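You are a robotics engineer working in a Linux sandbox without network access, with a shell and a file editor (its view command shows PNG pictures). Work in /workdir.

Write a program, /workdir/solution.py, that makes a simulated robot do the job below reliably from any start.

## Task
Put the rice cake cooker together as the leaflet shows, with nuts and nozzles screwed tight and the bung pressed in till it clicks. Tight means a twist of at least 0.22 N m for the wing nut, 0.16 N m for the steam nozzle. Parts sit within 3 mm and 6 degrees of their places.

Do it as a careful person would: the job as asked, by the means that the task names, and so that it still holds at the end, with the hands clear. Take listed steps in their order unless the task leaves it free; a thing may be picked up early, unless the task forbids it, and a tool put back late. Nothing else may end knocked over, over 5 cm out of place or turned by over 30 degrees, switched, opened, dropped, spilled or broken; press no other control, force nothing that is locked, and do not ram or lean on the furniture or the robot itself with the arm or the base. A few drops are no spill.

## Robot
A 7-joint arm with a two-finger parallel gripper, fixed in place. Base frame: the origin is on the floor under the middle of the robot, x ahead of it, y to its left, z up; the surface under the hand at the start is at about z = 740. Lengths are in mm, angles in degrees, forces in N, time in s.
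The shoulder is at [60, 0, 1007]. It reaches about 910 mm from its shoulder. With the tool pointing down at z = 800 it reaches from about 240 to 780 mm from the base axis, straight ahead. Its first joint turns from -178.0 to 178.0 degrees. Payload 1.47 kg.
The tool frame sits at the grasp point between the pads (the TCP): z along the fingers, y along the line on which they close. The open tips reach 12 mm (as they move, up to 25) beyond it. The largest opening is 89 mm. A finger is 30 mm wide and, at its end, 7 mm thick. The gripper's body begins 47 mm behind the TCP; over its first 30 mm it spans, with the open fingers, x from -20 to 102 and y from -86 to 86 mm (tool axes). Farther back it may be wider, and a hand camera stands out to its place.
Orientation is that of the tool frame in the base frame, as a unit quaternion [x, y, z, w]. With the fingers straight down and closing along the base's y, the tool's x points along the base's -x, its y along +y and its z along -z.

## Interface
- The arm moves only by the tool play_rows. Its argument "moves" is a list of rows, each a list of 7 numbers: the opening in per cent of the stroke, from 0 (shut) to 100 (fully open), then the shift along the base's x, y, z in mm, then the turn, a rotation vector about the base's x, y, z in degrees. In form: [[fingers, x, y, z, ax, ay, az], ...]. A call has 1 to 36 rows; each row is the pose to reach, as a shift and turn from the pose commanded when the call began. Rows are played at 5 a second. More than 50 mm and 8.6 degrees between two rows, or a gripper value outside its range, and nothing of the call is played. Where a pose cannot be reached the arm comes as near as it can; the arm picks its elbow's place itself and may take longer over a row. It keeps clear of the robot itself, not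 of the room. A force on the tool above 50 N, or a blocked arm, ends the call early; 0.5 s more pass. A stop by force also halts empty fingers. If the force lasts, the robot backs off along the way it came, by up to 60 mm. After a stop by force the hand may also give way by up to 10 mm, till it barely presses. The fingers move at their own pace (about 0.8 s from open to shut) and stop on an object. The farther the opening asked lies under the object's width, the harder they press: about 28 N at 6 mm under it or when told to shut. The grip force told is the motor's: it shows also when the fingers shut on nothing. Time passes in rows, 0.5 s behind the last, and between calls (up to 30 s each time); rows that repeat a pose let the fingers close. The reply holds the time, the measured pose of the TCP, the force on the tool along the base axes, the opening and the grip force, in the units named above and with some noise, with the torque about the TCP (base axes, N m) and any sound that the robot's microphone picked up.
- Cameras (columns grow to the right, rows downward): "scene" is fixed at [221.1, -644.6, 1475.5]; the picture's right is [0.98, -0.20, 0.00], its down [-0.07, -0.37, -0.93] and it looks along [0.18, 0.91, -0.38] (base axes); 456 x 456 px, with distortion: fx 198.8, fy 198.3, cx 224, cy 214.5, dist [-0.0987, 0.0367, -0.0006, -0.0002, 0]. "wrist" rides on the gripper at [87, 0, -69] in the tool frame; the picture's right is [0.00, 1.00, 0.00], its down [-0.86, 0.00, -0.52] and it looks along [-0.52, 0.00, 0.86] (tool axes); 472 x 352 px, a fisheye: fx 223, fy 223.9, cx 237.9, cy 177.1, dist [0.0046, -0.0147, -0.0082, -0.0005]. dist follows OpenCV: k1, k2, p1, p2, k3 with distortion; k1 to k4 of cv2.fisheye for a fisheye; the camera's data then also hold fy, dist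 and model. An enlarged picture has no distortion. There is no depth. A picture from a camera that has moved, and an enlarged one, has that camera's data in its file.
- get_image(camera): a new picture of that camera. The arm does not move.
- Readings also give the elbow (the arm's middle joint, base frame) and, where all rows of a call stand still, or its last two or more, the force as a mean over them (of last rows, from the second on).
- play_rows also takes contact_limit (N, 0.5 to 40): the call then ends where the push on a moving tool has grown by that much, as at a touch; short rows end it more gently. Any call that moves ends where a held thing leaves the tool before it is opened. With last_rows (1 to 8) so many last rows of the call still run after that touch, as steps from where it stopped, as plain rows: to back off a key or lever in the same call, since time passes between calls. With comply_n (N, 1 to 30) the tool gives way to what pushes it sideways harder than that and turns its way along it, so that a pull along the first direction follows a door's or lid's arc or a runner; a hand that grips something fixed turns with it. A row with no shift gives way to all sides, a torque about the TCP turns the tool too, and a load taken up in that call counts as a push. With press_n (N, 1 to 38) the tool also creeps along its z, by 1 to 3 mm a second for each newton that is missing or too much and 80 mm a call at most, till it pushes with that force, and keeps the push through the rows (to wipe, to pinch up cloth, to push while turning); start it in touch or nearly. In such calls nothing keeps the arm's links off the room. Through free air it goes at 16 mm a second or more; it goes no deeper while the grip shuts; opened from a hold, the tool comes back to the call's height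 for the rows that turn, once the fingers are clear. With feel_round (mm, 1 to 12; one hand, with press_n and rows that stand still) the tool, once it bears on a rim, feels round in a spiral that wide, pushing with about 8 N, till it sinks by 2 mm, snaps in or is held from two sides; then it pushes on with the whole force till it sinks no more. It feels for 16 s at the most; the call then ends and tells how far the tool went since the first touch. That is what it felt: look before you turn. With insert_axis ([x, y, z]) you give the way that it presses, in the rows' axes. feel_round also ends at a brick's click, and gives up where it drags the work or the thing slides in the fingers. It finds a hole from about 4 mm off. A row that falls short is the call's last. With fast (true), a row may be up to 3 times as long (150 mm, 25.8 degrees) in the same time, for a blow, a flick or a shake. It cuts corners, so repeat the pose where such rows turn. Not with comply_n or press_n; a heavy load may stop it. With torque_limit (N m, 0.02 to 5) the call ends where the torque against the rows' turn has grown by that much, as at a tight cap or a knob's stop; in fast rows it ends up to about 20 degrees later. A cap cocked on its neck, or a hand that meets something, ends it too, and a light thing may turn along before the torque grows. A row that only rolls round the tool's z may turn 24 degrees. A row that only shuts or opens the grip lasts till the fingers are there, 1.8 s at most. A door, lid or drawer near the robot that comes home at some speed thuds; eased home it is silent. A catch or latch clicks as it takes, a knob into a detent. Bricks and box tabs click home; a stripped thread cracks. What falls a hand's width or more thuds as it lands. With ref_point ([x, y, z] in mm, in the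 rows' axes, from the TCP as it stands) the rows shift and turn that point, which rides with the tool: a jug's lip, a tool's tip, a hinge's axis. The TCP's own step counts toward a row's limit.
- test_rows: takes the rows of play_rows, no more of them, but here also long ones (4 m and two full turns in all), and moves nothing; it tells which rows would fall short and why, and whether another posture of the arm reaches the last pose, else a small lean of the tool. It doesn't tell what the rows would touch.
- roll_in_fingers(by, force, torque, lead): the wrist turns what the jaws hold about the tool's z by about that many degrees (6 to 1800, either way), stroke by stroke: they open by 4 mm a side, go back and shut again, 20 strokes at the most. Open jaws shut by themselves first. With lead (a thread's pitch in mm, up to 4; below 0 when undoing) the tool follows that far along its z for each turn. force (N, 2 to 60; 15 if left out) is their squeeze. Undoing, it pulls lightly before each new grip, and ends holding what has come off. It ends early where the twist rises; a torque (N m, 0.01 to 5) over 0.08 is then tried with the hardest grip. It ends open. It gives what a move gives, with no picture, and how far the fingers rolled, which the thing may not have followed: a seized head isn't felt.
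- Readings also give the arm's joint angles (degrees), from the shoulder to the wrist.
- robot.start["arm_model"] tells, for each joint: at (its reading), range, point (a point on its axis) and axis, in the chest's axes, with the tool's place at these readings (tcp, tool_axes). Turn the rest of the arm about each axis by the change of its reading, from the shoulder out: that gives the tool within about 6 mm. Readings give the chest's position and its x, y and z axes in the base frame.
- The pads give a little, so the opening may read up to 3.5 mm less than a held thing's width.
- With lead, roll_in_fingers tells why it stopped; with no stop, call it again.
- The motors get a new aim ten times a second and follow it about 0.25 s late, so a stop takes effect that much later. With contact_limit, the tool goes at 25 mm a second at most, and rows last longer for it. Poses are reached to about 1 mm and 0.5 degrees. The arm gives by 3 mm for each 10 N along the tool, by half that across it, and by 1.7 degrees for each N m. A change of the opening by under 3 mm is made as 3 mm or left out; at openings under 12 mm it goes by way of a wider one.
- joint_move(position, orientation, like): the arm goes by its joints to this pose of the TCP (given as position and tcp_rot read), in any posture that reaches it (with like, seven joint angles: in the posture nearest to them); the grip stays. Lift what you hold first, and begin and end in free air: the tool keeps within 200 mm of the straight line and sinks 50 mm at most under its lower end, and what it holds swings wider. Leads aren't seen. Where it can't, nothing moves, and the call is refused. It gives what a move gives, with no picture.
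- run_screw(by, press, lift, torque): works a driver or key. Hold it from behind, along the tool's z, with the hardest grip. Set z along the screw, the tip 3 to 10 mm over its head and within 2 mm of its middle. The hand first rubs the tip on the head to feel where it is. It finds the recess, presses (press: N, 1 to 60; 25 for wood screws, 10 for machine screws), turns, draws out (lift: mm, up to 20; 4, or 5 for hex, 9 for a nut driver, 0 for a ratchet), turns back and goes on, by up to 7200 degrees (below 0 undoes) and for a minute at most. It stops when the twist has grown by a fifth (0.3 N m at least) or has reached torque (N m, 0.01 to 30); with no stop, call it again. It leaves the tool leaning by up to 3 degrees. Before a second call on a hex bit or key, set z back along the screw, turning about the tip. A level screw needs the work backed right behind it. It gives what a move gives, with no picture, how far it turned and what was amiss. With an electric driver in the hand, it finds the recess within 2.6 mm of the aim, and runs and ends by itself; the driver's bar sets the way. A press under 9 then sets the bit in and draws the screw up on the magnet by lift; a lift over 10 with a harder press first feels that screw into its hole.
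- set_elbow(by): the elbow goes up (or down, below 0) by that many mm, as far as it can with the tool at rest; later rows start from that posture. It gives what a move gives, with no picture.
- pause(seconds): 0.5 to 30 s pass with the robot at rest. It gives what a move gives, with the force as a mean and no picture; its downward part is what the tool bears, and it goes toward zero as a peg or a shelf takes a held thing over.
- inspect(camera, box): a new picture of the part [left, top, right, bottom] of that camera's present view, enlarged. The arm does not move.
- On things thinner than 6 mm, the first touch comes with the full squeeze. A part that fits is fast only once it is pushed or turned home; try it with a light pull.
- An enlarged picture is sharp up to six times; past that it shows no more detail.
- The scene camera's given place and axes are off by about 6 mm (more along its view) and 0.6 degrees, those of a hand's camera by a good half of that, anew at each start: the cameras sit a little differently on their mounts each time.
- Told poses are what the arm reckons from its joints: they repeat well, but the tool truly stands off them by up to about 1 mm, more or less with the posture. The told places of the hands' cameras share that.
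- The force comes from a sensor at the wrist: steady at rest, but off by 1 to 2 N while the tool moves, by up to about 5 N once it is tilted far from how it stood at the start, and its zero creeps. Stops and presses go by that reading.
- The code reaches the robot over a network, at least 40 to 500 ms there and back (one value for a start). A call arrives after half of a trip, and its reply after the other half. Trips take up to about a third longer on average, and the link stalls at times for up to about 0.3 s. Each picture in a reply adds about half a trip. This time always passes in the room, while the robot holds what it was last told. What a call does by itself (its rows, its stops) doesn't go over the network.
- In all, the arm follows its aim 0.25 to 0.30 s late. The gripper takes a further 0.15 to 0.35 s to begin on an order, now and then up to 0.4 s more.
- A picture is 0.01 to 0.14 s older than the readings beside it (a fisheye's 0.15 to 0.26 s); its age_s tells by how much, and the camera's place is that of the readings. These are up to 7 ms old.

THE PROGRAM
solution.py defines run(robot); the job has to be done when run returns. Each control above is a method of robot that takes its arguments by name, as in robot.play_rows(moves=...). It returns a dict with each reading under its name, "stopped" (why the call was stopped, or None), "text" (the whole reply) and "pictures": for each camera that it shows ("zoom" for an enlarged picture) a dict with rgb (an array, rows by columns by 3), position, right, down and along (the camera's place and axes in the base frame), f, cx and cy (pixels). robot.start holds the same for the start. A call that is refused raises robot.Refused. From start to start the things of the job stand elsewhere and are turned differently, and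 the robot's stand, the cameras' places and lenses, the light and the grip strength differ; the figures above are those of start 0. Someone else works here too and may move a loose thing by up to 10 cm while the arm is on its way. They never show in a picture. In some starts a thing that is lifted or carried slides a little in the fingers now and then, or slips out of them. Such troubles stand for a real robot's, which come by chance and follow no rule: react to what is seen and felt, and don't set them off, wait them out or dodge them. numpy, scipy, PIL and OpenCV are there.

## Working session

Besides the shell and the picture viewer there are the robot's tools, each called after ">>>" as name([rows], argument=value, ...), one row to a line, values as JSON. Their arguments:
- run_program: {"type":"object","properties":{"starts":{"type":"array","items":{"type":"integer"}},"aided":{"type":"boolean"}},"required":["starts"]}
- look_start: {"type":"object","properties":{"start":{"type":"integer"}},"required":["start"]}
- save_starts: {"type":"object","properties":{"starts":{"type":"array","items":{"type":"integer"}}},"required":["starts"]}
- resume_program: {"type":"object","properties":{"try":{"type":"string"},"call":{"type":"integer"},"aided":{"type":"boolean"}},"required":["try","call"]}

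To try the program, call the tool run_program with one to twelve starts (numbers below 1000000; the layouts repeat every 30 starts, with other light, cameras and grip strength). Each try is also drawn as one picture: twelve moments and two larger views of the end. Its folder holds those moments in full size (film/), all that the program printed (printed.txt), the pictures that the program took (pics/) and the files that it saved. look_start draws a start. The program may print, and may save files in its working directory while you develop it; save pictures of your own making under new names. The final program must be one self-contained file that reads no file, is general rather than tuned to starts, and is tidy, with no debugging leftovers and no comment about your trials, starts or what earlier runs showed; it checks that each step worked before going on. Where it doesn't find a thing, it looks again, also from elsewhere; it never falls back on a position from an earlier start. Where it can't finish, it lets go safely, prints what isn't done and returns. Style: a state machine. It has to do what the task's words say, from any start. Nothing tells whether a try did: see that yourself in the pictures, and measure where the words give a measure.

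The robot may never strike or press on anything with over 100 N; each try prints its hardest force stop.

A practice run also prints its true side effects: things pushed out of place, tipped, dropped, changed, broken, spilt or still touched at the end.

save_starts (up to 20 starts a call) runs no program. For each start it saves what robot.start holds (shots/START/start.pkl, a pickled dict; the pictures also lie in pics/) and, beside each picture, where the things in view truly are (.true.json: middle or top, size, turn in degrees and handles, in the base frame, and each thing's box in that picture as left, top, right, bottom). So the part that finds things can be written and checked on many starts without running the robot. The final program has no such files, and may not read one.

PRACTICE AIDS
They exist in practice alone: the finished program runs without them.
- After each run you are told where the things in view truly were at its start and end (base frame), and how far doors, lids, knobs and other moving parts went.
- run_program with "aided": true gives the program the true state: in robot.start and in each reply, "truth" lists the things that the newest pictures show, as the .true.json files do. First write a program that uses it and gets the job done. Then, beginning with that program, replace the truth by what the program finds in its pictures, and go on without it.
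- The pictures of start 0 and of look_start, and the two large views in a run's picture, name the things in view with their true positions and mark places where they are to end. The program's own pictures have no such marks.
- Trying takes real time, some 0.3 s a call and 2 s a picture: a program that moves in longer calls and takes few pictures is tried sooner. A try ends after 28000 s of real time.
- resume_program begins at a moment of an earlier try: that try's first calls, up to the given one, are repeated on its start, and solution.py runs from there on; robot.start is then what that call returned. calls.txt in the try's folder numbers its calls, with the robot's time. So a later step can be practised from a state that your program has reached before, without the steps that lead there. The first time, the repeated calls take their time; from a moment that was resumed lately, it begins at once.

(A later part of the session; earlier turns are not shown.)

```bash
cd /workdir; cat src/d_arm.py src/e_plan.py
```

```text
# ---------------------------------------------------------------- the arm

class Arm:
    """The robot's controls in terms of poses. It raises Trouble when a move is stopped or a held part is lost.

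    pose is the measured pose of the tool, aim the commanded one, from which the rows count.
    """

    def __init__(self, robot):
        self.robot, self.kinematics, self.lens = robot, Kinematics(robot.start), Lens(robot.start)
        self.asked, self.held_width, self.aim = STROKE, None, np.eye(4)
        self.read(robot.start)

    def read(self, reply):
        self.reply, self.opening, self.joints = reply, reply["gripper_width"], np.array(reply["joint angles"], float)
        self.pose = shift(reply["position"])
        self.pose[:3, :3] = Rotation.from_quat(reply["tcp_rot"]).as_matrix()
        self.force = np.array(reply.get("mean force") or reply["contact_force"], float)
        self.twist = reply["moment"][2]
        stopped = reply.get("stopped")
        if stopped or not alike(self.pose, self.aim, 2.5 + max(0, np.linalg.norm(self.force) - 3), 1.5):
            self.aim = self.pose
        if self.held_width and (self.opening < min(self.held_width / 2, 10) or "left the tool" in str(stopped)):
            self.held_width = None
            raise Trouble("the part slipped out of the fingers")
        return stopped

    def row(self, offset=(0, 0, 0), rotation=(0, 0, 0), opening=None):
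        opening = self.asked if opening is None else opening
        return [float(value) for value in (min(100, 100 * opening / STROKE), *offset, *rotation)]

    def play(self, rows, **options):
        """Plays the rows and returns why they were stopped, if they were."""
        reply = self.robot.play_rows(moves=rows, **options)
        self.aim = shift(rows[-1][1:4]) @ turn_about(place_of(self.aim), rows[-1][4:]) @ self.aim
        return self.read(reply)

    def row_at(self, pose):
        return self.row(place_of(pose) - place_of(self.aim), rotation_between(self.aim, pose))

    def rows_to(self, goal, pace):
        offset, rotation = place_of(goal) - place_of(self.aim), rotation_between(self.aim, goal)
        count = min(36, int(max(np.linalg.norm(offset) / pace, np.linalg.norm(rotation) / 7.5)) + 1)
        return [self.row(offset * share, rotation * share) for share in np.arange(1, count + 1) / count]

    def arrive(self, goal, stopped):
        if stopped or not alike(self.pose, goal, 8, 4):
            raise Trouble(f"the arm was stopped: {stopped or 'it fell short'}")

    def move(self, goal, pace=25):
        """Goes through free air in a straight line."""
        stopped = self.play(self.rows_to(goal, pace))
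        if not stopped and not alike(self.pose, goal, 2.5, 1.5):
            stopped = self.play(self.rows_to(goal, pace))
        self.arrive(goal, stopped)

    def feel(self, goal, force=4, pace=3):
        """Shifts slowly toward the goal and returns whether something was touched on the way."""
        start, way = self.aim, unit(place_of(goal) - place_of(self.aim))
        touched = bool(self.play(self.rows_to(goal, pace), contact_limit=force))
        if touched:
            self.aim = shift(way * (way @ (place_of(self.pose) - place_of(start)))) @ start
        return touched

    def follow(self, stops):
        """Goes at a walking pace, by rows, along the way that the joints take through the stops."""
        poses = [self.kinematics.forward(step)[0] for a, b in zip(stops, stops[1:]) for step in joint_steps(a, b, 0.4)]
        way = [self.aim]
        for pose, after in zip(poses, poses[1:]):
            if not alike(way[-1], after, 24, 7.5):
                way.append(pose)
        way = way[1:] + poses[-1:]
        for piece in (way[k:k + 20] for k in range(0, len(way), 20)):
            self.arrive(piece[-1], self.play([self.row_at(pose) for pose in piece]))
        if abs(self.joints[2]) > 20:
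            self.read(self.robot.set_elbow(by=200))

    def swing(self, start, end):
        """Goes briskly from one set of joint angles to another. What the robot refuses is halved, and at last done by rows."""
        goal = self.kinematics.forward(end)[0]
        try:
            reply = self.robot.joint_move(position=place_of(goal).tolist(), like=end.tolist(),
                                          orientation=Rotation.from_matrix(goal[:3, :3]).as_quat().tolist())
        except self.robot.Refused:
            if np.abs(end - start).max() < 30:
                return self.follow([start, end])
            self.swing(start, (start + end) / 2)
            return self.swing((start + end) / 2, end)
        self.aim = goal
        self.arrive(goal, self.read(reply))

    def open(self, opening):
        self.asked, self.held_width = min(opening, STROKE), None
        self.play([self.row()])

    def shut(self, least, most):
        """Grips, and raises Trouble unless the fingers stopped between these widths."""
        for self.asked in (least - 3, 0) if least > 30 else (0,):
            self.play([self.row()] * 2)
            if not least < self.opening < most:
                raise Trouble(f"the fingers closed to {self.opening:.0f} mm")
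        self.held_width = self.opening

    def screw(self, centre, angle, pitch, **options):
        """Turns clockwise round the upright line through centre, and sinks with the thread."""
        angles = np.linspace(0, angle, int(np.ceil(abs(angle) / 20)) + 1)[1:]
        point = place_of(self.aim)
        return self.play([self.row(apply(turn_about(centre, Z, -step), point) - point - Z * pitch * step / 360, -Z * step)
                          for step in angles], **options)

    def push_straight(self, force):
        """Pushes down, harder step by step, till a click. It holds its place, and at the full force rocks round it."""
        start, spot = self.aim, place_of(self.pose)
        for aside in [0 * Z] * 24 + list(circle(0 * Z, 1.5, 8)):
            step = (spot + aside - place_of(self.pose)) * (1, 1, 0) - Z * 1.2 * (self.force[2] < force)
            if self.play([self.row(step)] * 2) or self.reply.get("heard"):
                break
        self.play(self.rows_to(shift(Z * 2) @ start, 3))

    def wind_back(self):
        """Lets go of the wings, turns back by half a turn and grips again."""
        width, self.held_width = self.held_width, None
        back = [self.row(rotation=Z * angle, opening=46) for angle in (*np.linspace(0, 180, 9), 180)]
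        self.play(back + [self.row(rotation=Z * 180)])
        if not width / 2 < self.opening < width + 2.5:
            raise Trouble("the fingers missed the wings")
        self.held_width = width

    def picture(self, points=None):
        """An enlarged picture of these points, or of the whole view, taken at rest."""
        self.read(self.robot.pause(seconds=0.5))
        box = self.lens.box(self.pose, points)
        return Picture(self.robot.inspect(camera="wrist", box=box)["pictures"]["zoom"], self.lens, self.opening)


def joint_steps(start, end, step=6):
    return np.linspace(start, end, int(np.abs(end - start).max() / step) + 2)


# ---------------------------------------------------------------- what is where, and where the arm can go

class Seat:
    """Where a part belongs in the drum's frame, and the part once it is there."""

    def __init__(self, kind, x, y, z):
        self.kind, self.place, self.thing = kind, np.array([x, y, z], float), None
        self.done, self.tight, self.reseats = False, False, 0


class Scene:
    """The loose parts, the drum with its seats in the leaflet's order, the leaflet and the table."""

    def __init__(self, kinematics):
        self.kinematics = kinematics
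        self.loose, self.drum, self.leaflet, self.top = [], None, None, None
        self.seats = [Seat(PLATE, 0, 0, 5), Seat(RING, 0, 0, 100), Seat(LID, 0, 0, 108),
                      *(Seat(NUT, *at, 112) for at in STUDS), *(Seat(NOZZLE, *at, 131) for at in SPIGOTS),
                      Seat(BUNG, *FILLER, 88), *(Seat(TUBE, *at, 145) for at in SPIGOTS)]

    @property
    def cooker(self):
        return [self.drum] * (self.drum is not None) + [seat.thing for seat in self.seats if seat.thing]

    @property
    def card(self):
        return [self.leaflet] * (self.leaflet is not None)

    def next_seat(self):
        """The first seat that isn't done, or None. Both nuts go on before either is tightened."""
        seats = [seat for seat in self.seats if not seat.done]
        if seats and seats[0].kind is NUT:
            return min((seat for seat in seats if seat.kind is NUT), key=lambda seat: (seat.thing is not None, seat.tight))
        return seats[0] if seats else None

    def missing(self):
        """How many parts of each kind are not on the cooker."""
        return {kind: sum(seat.kind is kind and not seat.thing for seat in self.seats) for kind in SEARCH_ORDER}

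    def move_cooker(self, move):
        for thing in self.cooker:
            thing.pose = move @ thing.pose

    def seat_pose(self, seat, spin=0.0):
        return self.drum.pose @ shift(seat.place) @ turn(Z, spin)

    def things(self, but=()):
        return [thing for thing in self.cooker + self.loose if thing not in but]

    def backdrop(self, but=()):
        """All that is not bare table in a picture, but for these things."""
        return self.things(but) + [Floor(self.top)] + self.card

    def room(self, but=()):
        return Room(self, self.things(but))


class Room:
    """A fixed set of obstacles against which poses and ways of the arm are tried."""
    COLUMN = (*SHOULDER[:2], 75, 0, 1100)

    def __init__(self, scene, things):
        self.leaflet, self.kinematics = scene.leaflet, scene.kinematics
        self.posts = np.vstack([self.COLUMN, *(thing.posts() for thing in things)])

    def distances(self, points, skip=0):
        low, high, posts = points.min(0) - 120, points.max(0) + 120, self.posts[skip:]
        posts = posts[(posts[:, 4] > low[2]) & ((posts[:, :2] + posts[:, 2:3] > low[:2]) &
                                                (posts[:, :2] - posts[:, 2:3] < high[:2])).all(1)]
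        aside = np.hypot(points[:, :1] - posts[:, 0], points[:, 1:2] - posts[:, 1]) - posts[:, 2]
        gaps = np.maximum(aside, points[:, 2:] - posts[:, 4]).min(axis=1, initial=120)
        return gaps if self.leaflet is None else np.minimum(gaps, self.leaflet.distances(points) - 12)

    def gap(self, tool, opening, load=None):
        """The least distance from the hand, and from points that ride with it, to any obstacle."""
        hand = hand_points(opening)
        points = apply(tool, hand if load is None else np.vstack([hand, load]))
        return min(self.distances(points).min(), apply(tool, hand[hand[:, 2] < -40])[:, 2].min() - TABLE)

    def arm_gap(self, joints):
        """The same for the forearm, which bulges to one side, and the wrist."""
        tool, points, axes = self.kinematics.forward(joints)
        forearm = np.linspace(points[3], points[5], 6)
        centres = np.vstack([forearm, forearm[3:] - 45 * axes[5], apply(tool, [Z * -170, Z * -205, Z * -240])])
        return min(self.distances(centres, skip=1).min(), centres[:, 2].min() - TABLE) - 52

    def gap_along(self, poses, opening, load=None):
        """The least gap on straight lines through the poses; below 0 if one of them is out of reach."""
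        gap = min(self.gap(shift((place_of(b) - place_of(a)) * share) @ a, opening, load)
                  for a, b in zip(poses, poses[1:] + poses[-1:]) for share in (0, 0.5))
        for pose in (poses[0], poses[-1]) if gap > 0 else ():
            joints = self.kinematics.solve_safely(pose)
            gap = -1 if joints is None else min(gap, self.arm_gap(joints))
        return gap

    def route(self, joints, goal, opening, load=None):
        """Joint angles to pass on a free way from these ones to the goal, as low as there is one."""
        start, end = self.kinematics.forward(joints)[0], self.kinematics.solve(goal)
        if end is None:
            raise Trouble("a pose is out of reach")

        def gap(step):
            tool = self.kinematics.forward(step)[0]
            lowest = apply(tool, np.vstack([Z * 25] if load is None else [Z * 25, load]))[:, 2].min()
            return min(self.gap(tool, opening, load), self.arm_gap(step), lowest - TABLE)

        def raised(pose, height):
            outward = heading(azimuth_of(place_of(pose))) * np.sign(400 - flat(place_of(pose) - SHOULDER))
            options = (self.kinematics.solve(shift(Z * height + outward * aside) @ pose) for aside in range(0, 240, 20))
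            return list(itertools.islice((option for option in options if option is not None), 1 if height else 0))

        def legs(a, b):
            """Splits a swing that bulges far from the straight line."""
            ends = [place_of(self.kinematics.forward(step)[0]) for step in (a, (a + b) / 2, b)]
            bulge = ends[1] - (ends[0] + ends[2]) / 2
            straight = np.linalg.norm(bulge) < 150 and ends[1][2] > min(ends[0][2], ends[2][2]) - 25
            return [b] if straight else legs(a, (a + b) / 2) + legs((a + b) / 2, b)

        wanted, best = min(25, gap(joints) - 1, gap(end) - 1), (-np.inf, None)
        for up, down in sorted(itertools.product((0, 40, 90, 160, 240), repeat=2), key=sum):
            stops = [joints, *raised(start, up), *raised(goal, down), end]
            least = min(gap(step) for a, b in zip(stops, stops[1:]) for step in joint_steps(a, b))
            best = max(best, (least, stops), key=first)
            if least >= wanted:
                break
        if best[0] < min(wanted, 5):
            raise Trouble("there is no free way for the arm")
        return [joints] + [stop for a, b in zip(best[1], best[1][1:]) for stop in legs(a, b)]


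# ---------------------------------------------------------------- grasps

# For an upright part: the width between the pads, the opening on the way in, the height of the fingers' ends.
GRIPS = {PLATE: (19.5, 44, 73), RING: (15.3, 30, 1.5), LID: (21.6, 40, 12), NUT: (3.9, 24, 12.5),
         NOZZLE: (26, 37, 4), BUNG: (25.5, 40, 15), TUBE: (30, 46, 80)}
# For a lying part: pairs of points for the pads, as (across, along) its axis. The first pair lies straight across.
HOLDS = {NUT: [((-19.7, 15.7), (19.7, 15.7)), ((-8.5, 0), (17, 22.5)), ((8.5, 0), (-17, 22.5))],
         NOZZLE: [((-13, 7), (13, 7)), ((0, -1), (0, 40))], BUNG: [((-13, 19.5), (13, 19.5)), ((0, 0), (0, 30))],
         TUBE: [((-15, 90), (15, 90)), ((-15.5, 55), (15.5, 55))]}
# For standing it up from a tilt: the tool's leans, each with how far beyond that hold the fingers' lowest point goes.
STAND_UP = {NUT: {90: [(0, 4.5)], 119: [(-26, 6), (-12, 9)]}, NOZZLE: {101: [(-18, 19), (-10, 19)]},
            BUNG: {64: [(0, 4.5)], 90: [(-18, 10.5)]}, TUBE: {90: [(-18, 14)]}}
LEANS = (0, 12, -12, 24, -24, 36, 44)


class Grasp:
    """A way to hold a part: the tool's pose in the part's frame, the widths, and how the hand comes in."""

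    def __init__(self, thing, tool, width, opening, cost=0.0):
        self.kind, self.on_part = thing.kind, inverse(thing.pose) @ tool
        self.width, self.opening, self.cost, self.slanted = width, opening, cost, False
        self.widths = max(width - 4, width / 2), width + 2.5

    @property
    def load(self):
        return apply(inverse(self.on_part), self.kind.points)

    def follow(self, thing, seen):
        """Goes along with the part's shift and turn on the table, but not with its roll."""
        move = shift(seen.middle - thing.middle) @ turn_about(thing.middle, Z, seen.yaw - thing.yaw)
        self.on_part = inverse(seen.pose) @ move @ thing.pose @ self.on_part

    def way_in(self, tool):
        """The hover, a pose with the fingers just over the part, and the tool's pose itself."""
        ends = apply(tool, hand_points(self.opening))[:, 2].min()
        near = shift(Z * (apply(tool, self.load)[:, 2].max() + 8 - ends)) @ tool
        return [near @ shift(Z * -55) if self.slanted else shift(Z * 55) @ near, near, tool]


def pinch(point, camera_side, lean, width, inset=None):
    """The tool's pose with its fingers' ends down to point. A lean over 0 raises the camera.

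    The plumb line through point crosses the ends inset mm from their lower corner.
    """
    inset = 15 - 10 * min(1, abs(lean) / 20) if inset is None else inset
    pad = np.array([-np.sign(lean) * (15 - inset), 0, finger_reach(width)])
    return tool_pose(point + Z * inset * abs(np.sin(np.radians(lean))), camera_side, lean, camera_side) @ shift(-pad)


def upright_grasps(thing, leans):
    width, opening, height = GRIPS[thing.kind]
    outward = azimuth_of(thing.middle)
    sides = thing.yaw + np.array([0, 180]) if thing.kind is NUT else outward + np.arange(0, 360, 15)
    for side, lean in itertools.product(sides + 90 * (thing.kind is NUT), leans):
        for wall in (-90, 90) if thing.kind is RING else (0,):
            point = place_of(thing.pose) + Z * height + (heading(side + wall) * 77.5 if wall else 0)
            cost = abs(lean) / 2 + (lean < 0) * 3 + abs(wrap(side - outward)) / 60
            if thing.kind is LID:
                cost += abs(wrap(side - thing.yaw, 180)) / 15
            yield Grasp(thing, pinch(point, side, lean, width), width, opening, cost)


def lying_holds(thing, pairs):
    """For each pair of points on a lying part: the spot under their middle, the bearing across them, and their distance."""
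    poses = [thing.pose] + [thing.pose @ turn_about(TUBE.middle, Y, 180)] * (thing.kind is TUBE)
    for pose, pair in itertools.product(poses, np.array(pairs)):
        (across, along), (run, rise) = pair.mean(0), np.subtract(*pair[::-1])
        if thing.tilt < 170:
            tops = [bearing(pose[:3, 2])]
        else:
            tops = thing.yaw + np.arange(0, 360, thing.kind.period or 45) if not rise else []
        for top in tops:
            spot = apply(pose, Z * along) * (1, 1, 0) + heading(top - 90) * across + Z * (TABLE + 0.5)
            yield spot, top + bearing((run, rise)), float(np.hypot(run, rise))


def stand_up_grasps(thing):
    """Grasps from over the upper end of a lying part, after which a lean of the tool stands it up."""
    ways = STAND_UP[thing.kind][min(STAND_UP[thing.kind], key=lambda tilt: abs(tilt - thing.tilt))]
    for spot, side, width in lying_holds(thing, HOLDS[thing.kind][:1]):
        for rank, (lean, beyond) in enumerate(ways):
            yield Grasp(thing, pinch(spot + heading(side) * beyond, side, lean, width, 0), width, width + 12, 4 * rank)


def shifting_grasps(thing):
    """Grasps that only serve to carry a part to another place on the table; skew jaws turn it as they shut."""
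    if thing.tilt < 45:
        yield from upright_grasps(thing, LEANS)
        return
    for rank, (spot, side, width) in enumerate(lying_holds(thing, HOLDS[thing.kind])):
        for flip, lean, skew in itertools.product((0, 180), LEANS, (0, 18, -18, 36, -36)):
            awkward = bool(rank) != bool(thing.rolled and lean)
            grasp = Grasp(thing, pinch(spot, side + flip + skew, lean, width), width, round(width + 12 + abs(skew) / 2),
                          abs(lean) / 8 + 5 * awkward + 10 * bool(skew) + abs(skew) / 4)
            grasp.widths = 12, grasp.opening - 3
            yield grasp


def feasible(scene, thing, grasps):
    """Those of the grasps that can be made, the best first."""
    room, found = scene.room([thing]), []
    needed = min(3, room.distances(apply(thing.pose, thing.kind.points)).min() - 1)
    for grasp in sorted(grasps, key=lambda grasp: grasp.cost):
        if len(found) > 5 and grasp.cost - 8 > found[5].cost:
            break
        tool = thing.pose @ grasp.on_part
        for grasp.slanted in (True, False) if tool[2, 2] > -0.99 else (False,):
            way = grasp.way_in(tool)
            gap = room.gap_along(way, grasp.opening)
            if gap > 3 and min(room.distances(apply(pose, grasp.load)).min() for pose in way) > needed:
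                grasp.cost -= min(gap, 24) / 3
                found.append(grasp)
                break
    return sorted(found, key=lambda grasp: grasp.cost)


# ---------------------------------------------------------------- plans

class Plan:
    """A part to take and where it goes: to its seat with a spin, or by a goal of the tool to a rest on the table."""

    def __init__(self, thing, grasp, spin=None, goal=None, rest=None):
        self.thing, self.grasp, self.spin, self.goal, self.rest = thing, grasp, spin, goal, rest


# How high over its seat a part's foot is clear of what it goes on.
ENTRY = {PLATE: 114, RING: 19, LID: 11, NUT: 7, NOZZLE: 7, BUNG: 11, TUBE: 26}


def seat_way(scene, seat, grasp, spin):
    """The hover over a seat, a pose just short of entering, and the tool's pose with the part seated."""
    tool = scene.seat_pose(seat, spin) @ grasp.on_part
    hovers = [shift(Z * (ENTRY[seat.kind] + height)) @ tool for height in (45, 30, 18, 8)]
    reachable = [pose for pose in hovers if scene.kinematics.solve_safely(pose) is not None]
    return [(reachable + hovers)[0], shift(Z * (ENTRY[seat.kind] + 4)) @ tool, tool]


def seat_spin(scene, seat, thing, grasp):
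    """How to turn the part on its seat so that the hand has room to work, or None."""
    room = scene.room([thing, *(other for other in scene.cooker if other.kind not in (NUT, BUNG, TUBE))])
    outward = azimuth_of(place_of(scene.seat_pose(seat))) - scene.drum.yaw
    camera_side = bearing(grasp.on_part[:3, 0])
    if seat.kind is LID:
        sides = [camera_side, camera_side + 180]
    elif seat.kind in (NUT, NOZZLE):
        sides = [outward + 90]
    else:
        sides = outward + np.arange(0, 360, 30) if seat.kind in (PLATE, RING) else [0, 180]
    for side in sorted(sides, key=lambda side: abs(wrap(side - outward))):
        way = seat_way(scene, seat, grasp, side - camera_side)
        if seat.kind is RING and min(flat(apply(inverse(scene.drum.pose), place_of(way[2]))[:2] - at) for at in STUDS) < 55:
            continue
        if room.gap_along(way, grasp.opening) > 3 and min(room.distances(apply(pose, grasp.load)).min() for pose in way[:2]) > 0:
            return side - camera_side
    return None


def ready(scene, thing):
    """Whether the part could be taken for its next step from where it rests."""
    return bool(feasible(scene, thing, upright_grasps(thing, (0,)) if thing.tilt < 45 else stand_up_grasps(thing)))


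def free_spots(scene, thing, room):
    """Places on bare table for the thing: roomy, near it, and where it would stay in reach if it fell, first."""
    border = cv2.distanceTransform(scene.top, cv2.DIST_L2, 5) * TABLE_GRID.cell
    size, found = np.linalg.norm(thing.kind.points[:, :2], axis=1).max(), []
    for azimuth, radius in itertools.product(range(-WIDEST_AZIMUTH, WIDEST_AZIMUTH, 3), range(380, 690, 25)):
        spot = polar(azimuth, radius, TABLE)
        column, row = np.round(TABLE_GRID.cells(spot)).astype(int)
        gap = room.distances(spot[None])[0] - size if border[row, column] > size + 60 else 0
        if gap > (45 if size < 30 else 8):
            past_cooker = min(flat(point - scene.drum.middle) for point in np.linspace(thing.middle, spot, 8)[1:])
            safety = min(border[row, column], 800 - radius, 200) + min(past_cooker, 180)
            found.append((min(gap, 90) + safety / 2 - flat(spot - thing.middle) / 8, spot))
    return [spot for _, spot in sorted(found, key=first, reverse=True)]


def set_down(scene, thing, grasp, stand_up=False, away_from=None):
    """A plan that sets the thing down on free table, ready for its next step, or None."""
    room, held = scene.room([thing]), thing.pose @ grasp.on_part
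    middle, before = apply(inverse(grasp.on_part), thing.kind.middle), thing.pose
    for spot in free_spots(scene, thing, room):
        if flat(spot - thing.middle) < 60 and not stand_up or away_from is not None and flat(spot - away_from.middle) < 180:
            continue
        outward = azimuth_of(spot)
        if stand_up:
            tools = [tool_pose(spot, outward, 72 if thing.kind is TUBE else 62, outward)]
        else:
            tools = [turn(Z, outward + side - bearing(held[:3, 0])) @ held for side in (0, 50, -50, 100, -100, 150, -150)]
        for tool in tools:
            lowest = apply(tool, np.vstack([grasp.load, hand_points(grasp.width)]))[:, 2].min()
            tool = shift((spot - apply(tool, middle)) * (1, 1, 0) + Z * (TABLE - lowest)) @ tool
            if room.gap_along([shift(Z * 80) @ tool, tool], grasp.opening + 4) < (6 if stand_up else 12):
                continue
            rest = tool @ inverse(grasp.on_part)
            thing.pose = rest = thing.kind.resting(place_of(rest), bearing(rest[:3, 1]) - 90) if stand_up else rest
            good = ready(scene, thing)
            thing.pose = before
            if good:
                return Plan(thing, grasp, goal=tool, rest=rest)
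    return None


def transfers(scene, things, away_from=None):
    """Plans that stand one of the things up, and then plans that shift one."""
    for stand_up, thing in itertools.product((True, False), things):
        if thing.tilt > 45 or not stand_up:
            for grasp in feasible(scene, thing, stand_up_grasps(thing) if stand_up else shifting_grasps(thing))[:3]:
                plan = set_down(scene, thing, grasp, stand_up, away_from)
                if plan:
                    yield plan


def plans(scene, seat):
    """All ways on toward filling the seat, the most direct first; the last ones clear neighbours away."""
    things = [thing for thing in scene.loose if thing.kind is seat.kind]
    leans = (0,) if seat.kind in (NUT, NOZZLE, BUNG) else LEANS if seat.kind is LID else LEANS[:5]
    for lean, thing in itertools.product(leans, things):
        for grasp in feasible(scene, thing, upright_grasps(thing, [lean]))[:4] if thing.tilt < 45 else ():
            spin = seat_spin(scene, seat, thing, grasp)
            if spin is not None:
                yield Plan(thing, grasp, spin)
    yield from transfers(scene, things)
    pairs = [(thing, other) for thing in things for other in scene.loose
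             if other is not thing and other.kind.radius < 60 and flat(other.middle - thing.middle) < 170]

    def merit(pair):
        scene.loose.remove(pair[1])
        freed = bool(feasible(scene, pair[0], shifting_grasps(pair[0])))
        scene.loose.append(pair[1])
        return not freed, flat(pair[1].middle - pair[0].middle)

    for thing, other in sorted(pairs, key=merit):
        yield from transfers(scene, [other], thing)


def pull_needed(scene):
    """The shift of the cooker that brings all its seats within reach of the upright tool."""
    farthest = max(flat(place_of(scene.seat_pose(seat)) - SHOULDER) for seat in scene.seats)
    return heading(azimuth_of(scene.drum.middle)) * (697 - farthest) * (farthest > 704)


def view_pose(scene, target, side, lean=0, distance=230):
    """A pose from which the camera looks at the target from that side of the outward way, or None."""
    room, outward = scene.room(), azimuth_of(target)
    for farther, more in sorted(itertools.product((0, 40, 80, 120), (0, 10, 20, 30, -10)), key=lambda pair: pair[0] + 3 * abs(pair[1])):
        pose = tool_pose(target, outward + side, lean + more, outward) @ shift(-CAMERA_PLACE - (distance + farther) * CAMERA_AXIS)
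        if room.gap_along([pose], 40) > 30:
            return pose
    return None
```

```bash
cd /workdir; cat src/f_job.py
```

```text
# ---------------------------------------------------------------- the job

# The heights over its seat between which a part's foot may first meet what it goes on.
TOUCH = {PLATE: (-7, 9), RING: (-3, 6), LID: (-4, 4), NUT: (3, 14), NOZZLE: (1, 13), BUNG: (5, 17), TUBE: (-6, 5)}
# The parts that are only laid on, and by how much shift and turn they may seem to be off their seats.
LAID_ON = {PLATE: (3, 3), RING: (1.6, 2), LID: (2.2, 2), TUBE: (3.5, 4)}
NUT_TWIST, NOZZLE_TWIST = 0.33, 0.25
PITCH = {NUT: 1.25, NOZZLE: 1.5}
LOW_CARRY = 32
MOST_TROUBLES, MOST_PLANS = 8, 40


class Job:
    """The state machine. Each state is a method that returns the next one, or None at the end."""

    def __init__(self, robot):
        self.arm = Arm(robot)
        self.scene = Scene(self.arm.kinematics)
        self.seat = self.plan = self.held = self.askew = None
        self.pictures, self.doubtful, self.way_out = [], [], []
        self.calibrated, self.surveys, self.sweeps = False, 0, 0
        self.troubles = self.plans = self.passed_over = self.tries = 0

    def run(self, state):
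        while state:
            try:
                state = state()
            except (Trouble, self.arm.robot.Refused) as trouble:
                print(f"Trouble in {state.__name__}: {trouble}")
                self.troubles += 1
                if self.troubles > MOST_TROUBLES:
                    state = self.give_up
                else:
                    state = self.survey if state == self.recover and not self.held else self.recover

    # ---- helpers

    def travel(self, goal):
        """Goes round all obstacles to the goal, gently if something is held."""
        load, self.way_out = self.plan.grasp.load if self.held else None, []
        stops = self.scene.room([self.held]).route(self.arm.joints, goal, round(self.arm.opening), load)
        if self.held:
            return self.arm.follow(stops)
        for start, end in zip(stops, stops[1:]):
            self.arm.swing(start, end)

    def roomy(self, pose):
        """Whether the hand and what it holds are well clear of all things at that pose."""
        return self.scene.room([self.held]).gap(pose, round(self.arm.opening), self.plan.grasp.load) > 25

    def rise(self, height):
        """Lifts the hand straight up, as far as the reach allows."""
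        for share in (1, 0.6, 0.35, 0.2):
            goal = shift(Z * height * share) @ self.arm.aim
            if self.arm.kinematics.solve_safely(goal, self.arm.joints) is not None:
                return self.arm.move(goal)

    def back_out(self):
        """Leaves a tight place along the way that led in."""
        for pose in self.way_out:
            if pose[2, 3] > self.arm.pose[2, 3] + 2:
                self.arm.move(pose, pace=18)

    def view_cooker(self, views):
        drum, pictures = self.scene.drum, []
        tall = any(thing.kind is TUBE for thing in self.scene.cooker)
        for side, lean in views:
            pose = view_pose(self.scene, apply(drum.pose, Z * (185 if tall else 105)), side, lean, 280 if tall or abs(side) > 90 else 230)
            if pose is not None:
                self.travel(pose)
                pictures.append(self.arm.picture(np.vstack([circle(apply(drum.pose, Z * 105), 135, 16),
                                                            *(thing.solids()[0] for thing in self.scene.cooker)])))
        if not pictures:
            raise Trouble("there is no view of the cooker")
        return pictures

    def fit_cooker(self, pictures, reaches=(6, 4, 2.5, 1.5, 1)):
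        """Corrects the cooker's pose and returns the share of its edges that were found."""
        others = [thing for thing in self.scene.loose if thing is not self.held]
        if self.held and self.held.kind is not RING:
            others.append(self.in_hand())
        return fit_edges(pictures, self.scene.cooker, others, ON_TABLE, reaches, self.scene.drum.pose.copy(),
                         calibrate=not self.calibrated)[0]

    def fit_turned_cooker(self, pictures):
        """Fits the cooker from several clockwise turns round the present seat, as tightening may drag it along."""
        scene, fits = self.scene, []
        pivot, before = place_of(scene.seat_pose(self.seat)), scene.drum.pose
        for angle in range(0, -25, -4) if self.seat.kind in PITCH else [0]:
            scene.move_cooker(turn_about(pivot, Z, angle) @ before @ inverse(scene.drum.pose))
            fits.append((self.fit_cooker(pictures), scene.drum.pose))
        share, pose = max(fits, key=first)
        scene.move_cooker(pose @ inverse(scene.drum.pose))
        return share

    def sweep(self):
        """Pictures of the whole table, from other places each time."""
        radius, pictures = (480, 420, 530)[self.surveys % 3], []
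        azimuths = np.linspace(-WIDEST_AZIMUTH, WIDEST_AZIMUTH, 7 + self.surveys % 2)
        nearest = np.argmin(np.abs(azimuths - azimuth_of(place_of(self.arm.pose))))
        self.surveys += 1
        self.arm.open(STROKE)
        for half in (azimuths[nearest:], azimuths[:nearest][::-1]):
            for azimuth in half:
                self.travel(tool_pose(polar(azimuth, radius, 1126), azimuth, 31, azimuth))
                pictures.append(self.arm.picture())
                if pictures[-1].tones["wood"].mean() < 0.2:
                    break
        return pictures

    def find_cooker(self, pictures):
        """Finds the cooker by its topmost disc, then fits it in close views, at first with the camera's mount."""
        scene = self.scene
        discs = [thing for thing in scene.cooker if thing.kind in (RING, LID)]
        kind, foot = (discs[-1].kind, discs[-1].pose[2, 3]) if discs else (DRUM, TABLE)
        score, point = find_disc(pictures, kind, foot, [], scene.top)
        if not self.calibrated:
            if score < 0.5:
                raise Trouble("the drum is not in view")
            scene.drum = Thing(DRUM, DRUM.resting(point))
        elif score > 0.6 and flat(point - scene.drum.middle) > 10:
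            scene.move_cooker(shift(point - place_of(scene.drum.pose)))
        self.arm.open(20)
        close = self.view_cooker([(0, 31), (80, 0), (-80, 0), (150, 0)])
        for reaches in ((14, 9, 6), (6, 4, 2.5, 1.5, 1)):
            match_yaw(close, scene.cooker)
            share = self.fit_cooker(close + best_views(pictures, scene.drum.middle + Z * 40, [], 3), reaches)
        if share < 0.35:
            if not self.calibrated:
                self.arm.lens.mount = np.zeros(6)
            raise Trouble("the cooker's edges are not where they should be")
        self.calibrated = True

    def close_look(self, thing, reach):
        """The part as it is seen from here, or None if it is not about there."""
        size = thing.kind.radius + reach + 6
        picture = self.arm.picture(np.vstack([circle(thing.middle + Z * z, size, 12) for z in (-10, 10)]))
        share, seen = recognise([picture], thing, reach, self.scene.backdrop([thing]))
        return seen if share > (0.55 if thing.kind.radius < 50 else 0.3) else None

    def refind(self, thing, grasp):
        """Corrects a part's pose from close by, and returns whether the grasp still suits it."""
        seen = self.close_look(thing, 16)
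        if not seen:
            raise Trouble(f"the {thing.kind.name} is not where it was")
        same = flat(seen.middle - thing.middle) < 7 and abs(wrap(seen.yaw - thing.yaw)) < 12 and abs(seen.tilt - thing.tilt) < 10
        grasp.follow(thing, seen)
        thing.pose = seen.pose
        return same and self.scene.room([thing]).gap_along(grasp.way_in(thing.pose @ grasp.on_part), grasp.opening) > 0.5

    def in_hand(self):
        return Thing(self.plan.grasp.kind, self.arm.pose @ inverse(self.plan.grasp.on_part))

    def look_in_hand(self):
        """Corrects the grasp for what a big part has slid in the fingers."""
        picture = self.arm.picture(np.vstack(self.in_hand().solids()))
        share, seen = fit_held(picture, self.in_hand())
        if share > 0.4:
            self.plan.grasp.on_part = inverse(seen.pose) @ self.arm.pose

    def foot_height(self):
        """How far the held part's foot is over its seat."""
        return self.in_hand().pose[2, 3] - self.scene.seat_pose(self.seat)[2, 3]

    def mount(self):
        """Notes that the held part is now on the cooker."""
        self.seat.thing, self.held, self.way_out = self.held, None, []
        self.scene.loose.remove(self.seat.thing)
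        self.note_spin()

    def unmount(self):
        self.scene.loose.append(self.seat.thing)
        self.seat.thing, self.seat.done = None, False

    def tick_off(self):
        self.seat.done, self.troubles, self.plans = True, 0, 0

    def note_spin(self):
        spin = self.plan.spin if self.seat.kind is LID else self.in_hand().yaw - self.scene.drum.yaw
        self.seat.thing.pose = self.scene.seat_pose(self.seat, spin)

    def take(self, near, tool, grasp):
        """Feels its way down and grips. For a grip right over the table, the table itself is felt for."""
        open_gap, shut_gap = (apply(tool, hand_points(width))[:, 2].min() - TABLE for width in (grasp.opening, grasp.width))
        deeper = open_gap * (shut_gap < 1)
        self.arm.move(near)
        if self.arm.feel(shift(Z * -(deeper + 2 * bool(deeper))) @ tool, force=3):
            if self.arm.pose[2, 3] > tool[2, 3] - deeper + 3:
                raise Trouble("the fingers met something on the way down")
            self.arm.move(shift(Z * (open_gap - shut_gap + 0.3)) @ self.arm.aim)
        self.arm.shut(*grasp.widths)

    def let_go(self):
        self.arm.open(self.plan.grasp.opening)
        self.rise(60)

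    def put_down(self, goal):
        """Sets the held part on the table at that pose of the tool and lifts the open hand."""
        low, high = shift(Z * LOW_CARRY) @ goal, shift(Z * 80) @ goal
        self.travel(low if self.roomy(low) else high)
        self.way_out = [high]
        self.arm.move(shift(Z * 22) @ goal)
        self.arm.held_width = None
        if not self.arm.feel(shift(Z * -12) @ goal, force=3):
            raise Trouble("the table was not felt")
        self.arm.open(self.plan.grasp.opening + 4)
        self.held.pose, self.held = self.plan.rest, None
        self.back_out()

    # ---- states: finding things

    def survey(self):
        """Looks over the whole table and finds the cooker afresh."""
        scene, self.sweeps = self.scene, 1
        self.pictures = self.sweep()
        scene.top = table_top(self.pictures)
        scene.leaflet = find_leaflet(self.pictures) or scene.leaflet
        self.find_cooker(self.pictures)
        return self.take_stock

    def take_stock(self):
        scene = self.scene
        scene.top = table_top(self.pictures)
        scene.leaflet = find_leaflet(self.pictures) or scene.leaflet
        scene.loose, self.doubtful = find_loose(self.pictures, scene.missing(), scene.cooker + scene.card, scene.top)
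        return self.look_closer

    def look_closer(self):
        """Looks from close by at the candidates that the survey left in doubt."""
        scene = self.scene
        while self.doubtful:
            guess = self.doubtful.pop(0)
            count = scene.missing()[guess.kind]
            poses = (view_pose(scene, guess.middle, side, 10, 130 + 2 * guess.kind.radius) for side in (0, 70, -70, 140, -140))
            for pose in itertools.islice((pose for pose in poses if pose is not None), 2):
                if is_new(guess, scene.loose, count):
                    self.travel(pose)
                    seen = self.close_look(guess, 25)
                    if seen and is_new(seen, scene.loose, count):
                        scene.loose.append(seen)
                        break
        if len(scene.loose) < sum(scene.missing().values()) and self.sweeps < 2:
            self.pictures += self.sweep()
            self.sweeps += 1
            return self.take_stock
        return self.choose

    def check(self):
        """Looks at the cooker as it now stands, and at the part that was laid on it last."""
        scene, thing = self.scene, self.seat.thing
        self.arm.open(20)
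        pictures = self.view_cooker([(60, 0), (-60, 0)])
        if self.fit_turned_cooker(pictures) < 0.35:
            raise Trouble("the cooker's edges are not where they should be")
        if thing and thing.kind in LAID_ON and not self.seat.done:
            share, seen = fit_seated(pictures, thing, scene.things([thing, scene.drum]))
            if share < 0.4:
                self.unmount()
                raise Trouble(f"the {thing.kind.name} is not on its seat")
            if not alike(seen.pose, thing.pose, *LAID_ON[thing.kind]) and self.seat.reseats < 3:
                self.askew = seen.pose
                return self.reseat
            self.tick_off()
        return self.choose

    def choose(self):
        """Takes the first seat that isn't done, and the next move toward it."""
        scene = self.scene
        self.seat = scene.next_seat()
        self.plans += 1
        if self.seat is None:
            return self.finish
        if self.plans > MOST_PLANS:
            return self.give_up
        if self.seat.thing:
            return self.check if self.seat.kind in LAID_ON else self.regrip
        pull = pull_needed(scene)
        if self.seat.kind is NUT and pull.any():
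            in_the_way = [thing for thing in scene.loose if flat(thing.middle - scene.drum.middle - pull) < 165]
            self.plan = next(transfers(scene, in_the_way, scene.drum), None)
            return self.pick if self.plan else self.pull
        if not any(thing.kind is self.seat.kind for thing in scene.loose):
            raise Trouble(f"no {self.seat.kind.name} was found")
        options = list(itertools.islice(plans(scene, self.seat), 1 + self.passed_over))
        if not options:
            raise Trouble(f"there is no way to take the {self.seat.kind.name}")
        self.plan = options[-1]
        return self.pick

    # ---- states: moving parts

    def pick(self):
        """Comes in over the part, looks at it twice on the way, grips it and lifts it."""
        thing, grasp = self.plan.thing, self.plan.grasp
        self.arm.open(grasp.opening)
        self.travel(grasp.way_in(thing.pose @ grasp.on_part)[0])
        self.way_out = [self.arm.aim]
        if not self.refind(thing, grasp):
            return self.choose
        self.arm.move(grasp.way_in(thing.pose @ grasp.on_part)[1])
        if not self.refind(thing, grasp):
            self.back_out()
            return self.choose
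        hover, near, tool = grasp.way_in(thing.pose @ grasp.on_part)
        self.way_out = [near, hover]
        self.take(near, tool, grasp)
        self.held, self.passed_over, low = thing, 0, shift(Z * LOW_CARRY) @ tool
        if self.roomy(low):
            self.way_out = [low]
        self.back_out()
        return self.transfer if self.plan.goal is not None else self.carry

    def transfer(self):
        self.put_down(self.plan.goal)
        return self.choose

    def carry(self):
        """Brings the part over its seat, and looks where the cooker is if the part leaves it in view."""
        scene, self.tries = self.scene, 0
        self.travel(seat_way(scene, self.seat, self.plan.grasp, self.plan.spin)[0])
        self.way_out = [self.arm.aim]
        if self.held.kind not in (PLATE, LID):
            picture = self.arm.picture(circle(apply(scene.drum.pose, Z * 110), 125, 16))
            if self.fit_cooker([picture], (4, 2.5, 1.5, 1)) < 0.25:
                raise Trouble("the cooker is not where it was")
        return self.insert

    def insert(self):
        """Lowers the part until it is felt; each further try is a little to one side."""
        kind = self.seat.kind
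        low, high = TOUCH[kind]
        step = 1 if kind is LID else 2
        offsets = [0 * Z, 0 * Z, *circle(0 * Z, step, 5), *circle(0 * Z, 2 * step, 7)]
        if self.tries == len(offsets):
            raise Trouble(f"the {kind.name} does not go onto its seat")
        if kind.radius > 50:
            self.look_in_hand()
        _, near, tool = (shift(offsets[self.tries]) @ pose for pose in seat_way(self.scene, self.seat, self.plan.grasp, self.plan.spin))
        self.tries += 1
        self.arm.move(shift(Z * 4) @ near)
        if self.arm.feel(shift(Z * low) @ tool, force=3, pace=2) and self.foot_height() < high:
            return {NUT: self.start_thread, NOZZLE: self.start_thread, BUNG: self.press}.get(kind, self.release)
        self.arm.move(shift(Z * 4) @ near)
        return self.insert

    def release(self):
        self.mount()
        self.let_go()
        return self.check

    def reseat(self):
        """Lifts a part that sits askew off its seat, to put it on again."""
        thing, grasp = self.seat.thing, self.plan.grasp
        self.seat.reseats += 1
        if thing.kind is RING:
            grasp.on_part[2, 3] += 4.5 - apply(grasp.on_part, hand_points(grasp.width))[:, 2].min()
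        tool = self.askew @ grasp.on_part
        self.arm.open(grasp.opening)
        self.travel(tool @ shift(Z * -60))
        self.way_out = [tool @ shift(Z * -(ENTRY[thing.kind] + 10))]
        self.take(tool @ shift(Z * -35), tool, grasp)
        self.unmount()
        self.held, self.tries = thing, 0
        self.back_out()
        return self.insert

    def pull(self):
        """Draws the cooker nearer by the middle of its lid."""
        scene = self.scene
        lid = next(thing for thing in scene.cooker if thing.kind is LID)
        grasp = min(upright_grasps(lid, [0]), key=lambda grasp: grasp.cost)
        self.plan, pull = Plan(lid, grasp), pull_needed(scene)
        hover, near, tool = grasp.way_in(lid.pose @ grasp.on_part)
        self.arm.open(grasp.opening)
        self.travel(hover)
        self.take(near, tool, grasp)
        start = place_of(self.arm.pose)
        self.arm.feel(shift(pull) @ self.arm.aim, force=20)
        scene.move_cooker(shift((place_of(self.arm.pose) - start) * (1, 1, 0)))
        self.let_go()
        return self.check

    # ---- states: fastening

    def start_thread(self):
        """Gives the first half turn, and tries by a light pull whether the thread has taken."""
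        arm = self.arm
        arm.screw(place_of(arm.aim @ inverse(self.plan.grasp.on_part)), 180, PITCH[self.seat.kind], torque_limit=0.1)
        turned_on = arm.aim
        if not arm.feel(shift(Z * 4) @ turned_on, force=2.5, pace=0.4):
            arm.move(shift(Z * 6) @ arm.aim)
            arm.screw(place_of(arm.aim), -170, 0)
            return self.insert
        self.mount()
        arm.move(turned_on)
        return self.run_nut if self.seat.kind is NUT else self.roll_nozzle

    def regrip(self):
        """Takes hold of a part that is on the cooker but not yet fast."""
        thing = self.seat.thing
        outward = azimuth_of(thing.middle)
        grasp = min(upright_grasps(thing, [0]), key=lambda grasp: abs(wrap(
            bearing((thing.pose @ grasp.on_part)[:3, 0]) - (outward + 60 if thing.kind is NUT else self.scene.drum.yaw),
            360 if thing.kind is NUT else 180)) + grasp.cost)
        self.plan = Plan(thing, grasp)
        tool = thing.pose @ grasp.on_part
        self.arm.open(grasp.opening)
        self.travel(shift(Z * 20) @ tool)
        self.take(shift(Z * 20) @ tool, tool, grasp)
        return {NUT: self.tighten_nut if self.seat.tight else self.run_nut, NOZZLE: self.roll_nozzle, BUNG: self.press}[thing.kind]

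    def run_nut(self):
        """Runs the nut down by half turns. The first nut stays slack, so that it cannot lever the lid up."""
        nuts = [seat for seat in self.scene.seats if seat.kind is NUT]
        alone = not all(seat.thing for seat in nuts)
        for _ in range(9 if alone else 16):
            if self.arm.joints[6] > -20:
                self.arm.wind_back()
            if self.arm.screw(place_of(self.arm.aim), 180, PITCH[NUT], torque_limit=0.1):
                break
        else:
            if not alone:
                raise Trouble("the wing nut turns and turns")
        if not alone:
            return self.tighten_nut
        self.note_spin()
        self.let_go()
        return self.check

    def tighten_nut(self):
        """Turns on in small steps. Tightening one nut can ease the other, so the first one gets a second round."""
        twists = []
        while len(twists) < 120:
            if self.arm.joints[6] > 160:
                self.arm.wind_back()
            self.arm.screw(place_of(self.arm.aim), 3, PITCH[NUT])
            twists.append(self.arm.twist)
            if twists[-1] > NUT_TWIST or len(twists) > 3 and min(twists[-4:]) > 0.26:
                break
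        else:
            raise Trouble("the wing nut does not get tight")
        self.note_spin()
        self.let_go()
        if any(seat.tight for seat in self.scene.seats if seat is not self.seat):
            self.tick_off()
        self.seat.tight = True
        return self.check

    def roll_nozzle(self):
        arm = self.arm
        arm.held_width = None
        arm.read(arm.robot.roll_in_fingers(by=400, force=60, torque=NOZZLE_TWIST, lead=PITCH[NOZZLE]))
        for _ in range(2):
            stopped = arm.read(arm.robot.roll_in_fingers(by=1440, force=60, torque=NOZZLE_TWIST, lead=PITCH[NOZZLE]))
            if stopped and "torque asked" in stopped:
                break
        else:
            raise Trouble("the steam nozzle does not get tight")
        self.let_go()
        self.tick_off()
        return self.check

    def press(self):
        """Presses the bung into the filler as hard as the grip can bear."""
        arm = self.arm
        for force in (8, 14, 18, 21):
            arm.play([arm.row()] * 8, press_n=force, comply_n=2)
            if arm.reply.get("heard"):
                break
        arm.play([arm.row()] * 8, press_n=2)
        if self.held:
            self.mount()
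        arm.open(self.plan.grasp.opening)
        self.rise(35)
        return self.push_home

    def push_home(self):
        """Feels with the shut fingers how high the bung stands, and pushes on its top until it is home."""
        arm, top = self.arm, self.seat.thing.pose[2, 3] + 2 * BUNG.middle[2]
        home = shift(Z * (top + finger_reach(0) - arm.aim[2, 3])) @ arm.aim
        self.way_out = [shift(Z * 40) @ home]
        arm.open(0)
        for _ in range(4):
            if not arm.feel(shift(Z * -4) @ home, force=3, pace=2):
                self.unmount()
                raise Trouble("the bung is not in the filler")
            if arm.pose[2, 3] < home[2, 3] + 2.8:
                self.back_out()
                self.tick_off()
                return self.check
            arm.push_straight(33)
            arm.move(shift(Z * 14) @ home)
        raise Trouble("the bung did not click")

    # ---- states: ending and mending

    def recover(self):
        """Puts down what is held, clears the hand and looks again."""
        self.passed_over = self.troubles // 2
        if self.held and self.arm.held_width:
            self.back_out()
            thing, grasp = self.held, self.plan.grasp
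            self.plan = set_down(self.scene, thing, grasp) or Plan(thing, grasp, goal=thing.pose @ grasp.on_part, rest=thing.pose)
            self.put_down(self.plan.goal)
            return self.survey
        self.held = None
        self.arm.open(max(self.arm.opening + 8, self.plan.grasp.opening if self.plan else 0))
        if self.way_out:
            self.back_out()
        else:
            self.rise(70)
        return self.survey

    def give_up(self):
        try:
            self.recover()
        except (Trouble, self.arm.robot.Refused) as trouble:
            print(f"The hand could not be cleared: {trouble}")
        print("Not done:", ", ".join(seat.kind.name for seat in self.scene.seats if not seat.done))

    def finish(self):
        print("The cooker is together.")


def run(robot):
    job = Job(robot)
    job.run(job.survey)
```

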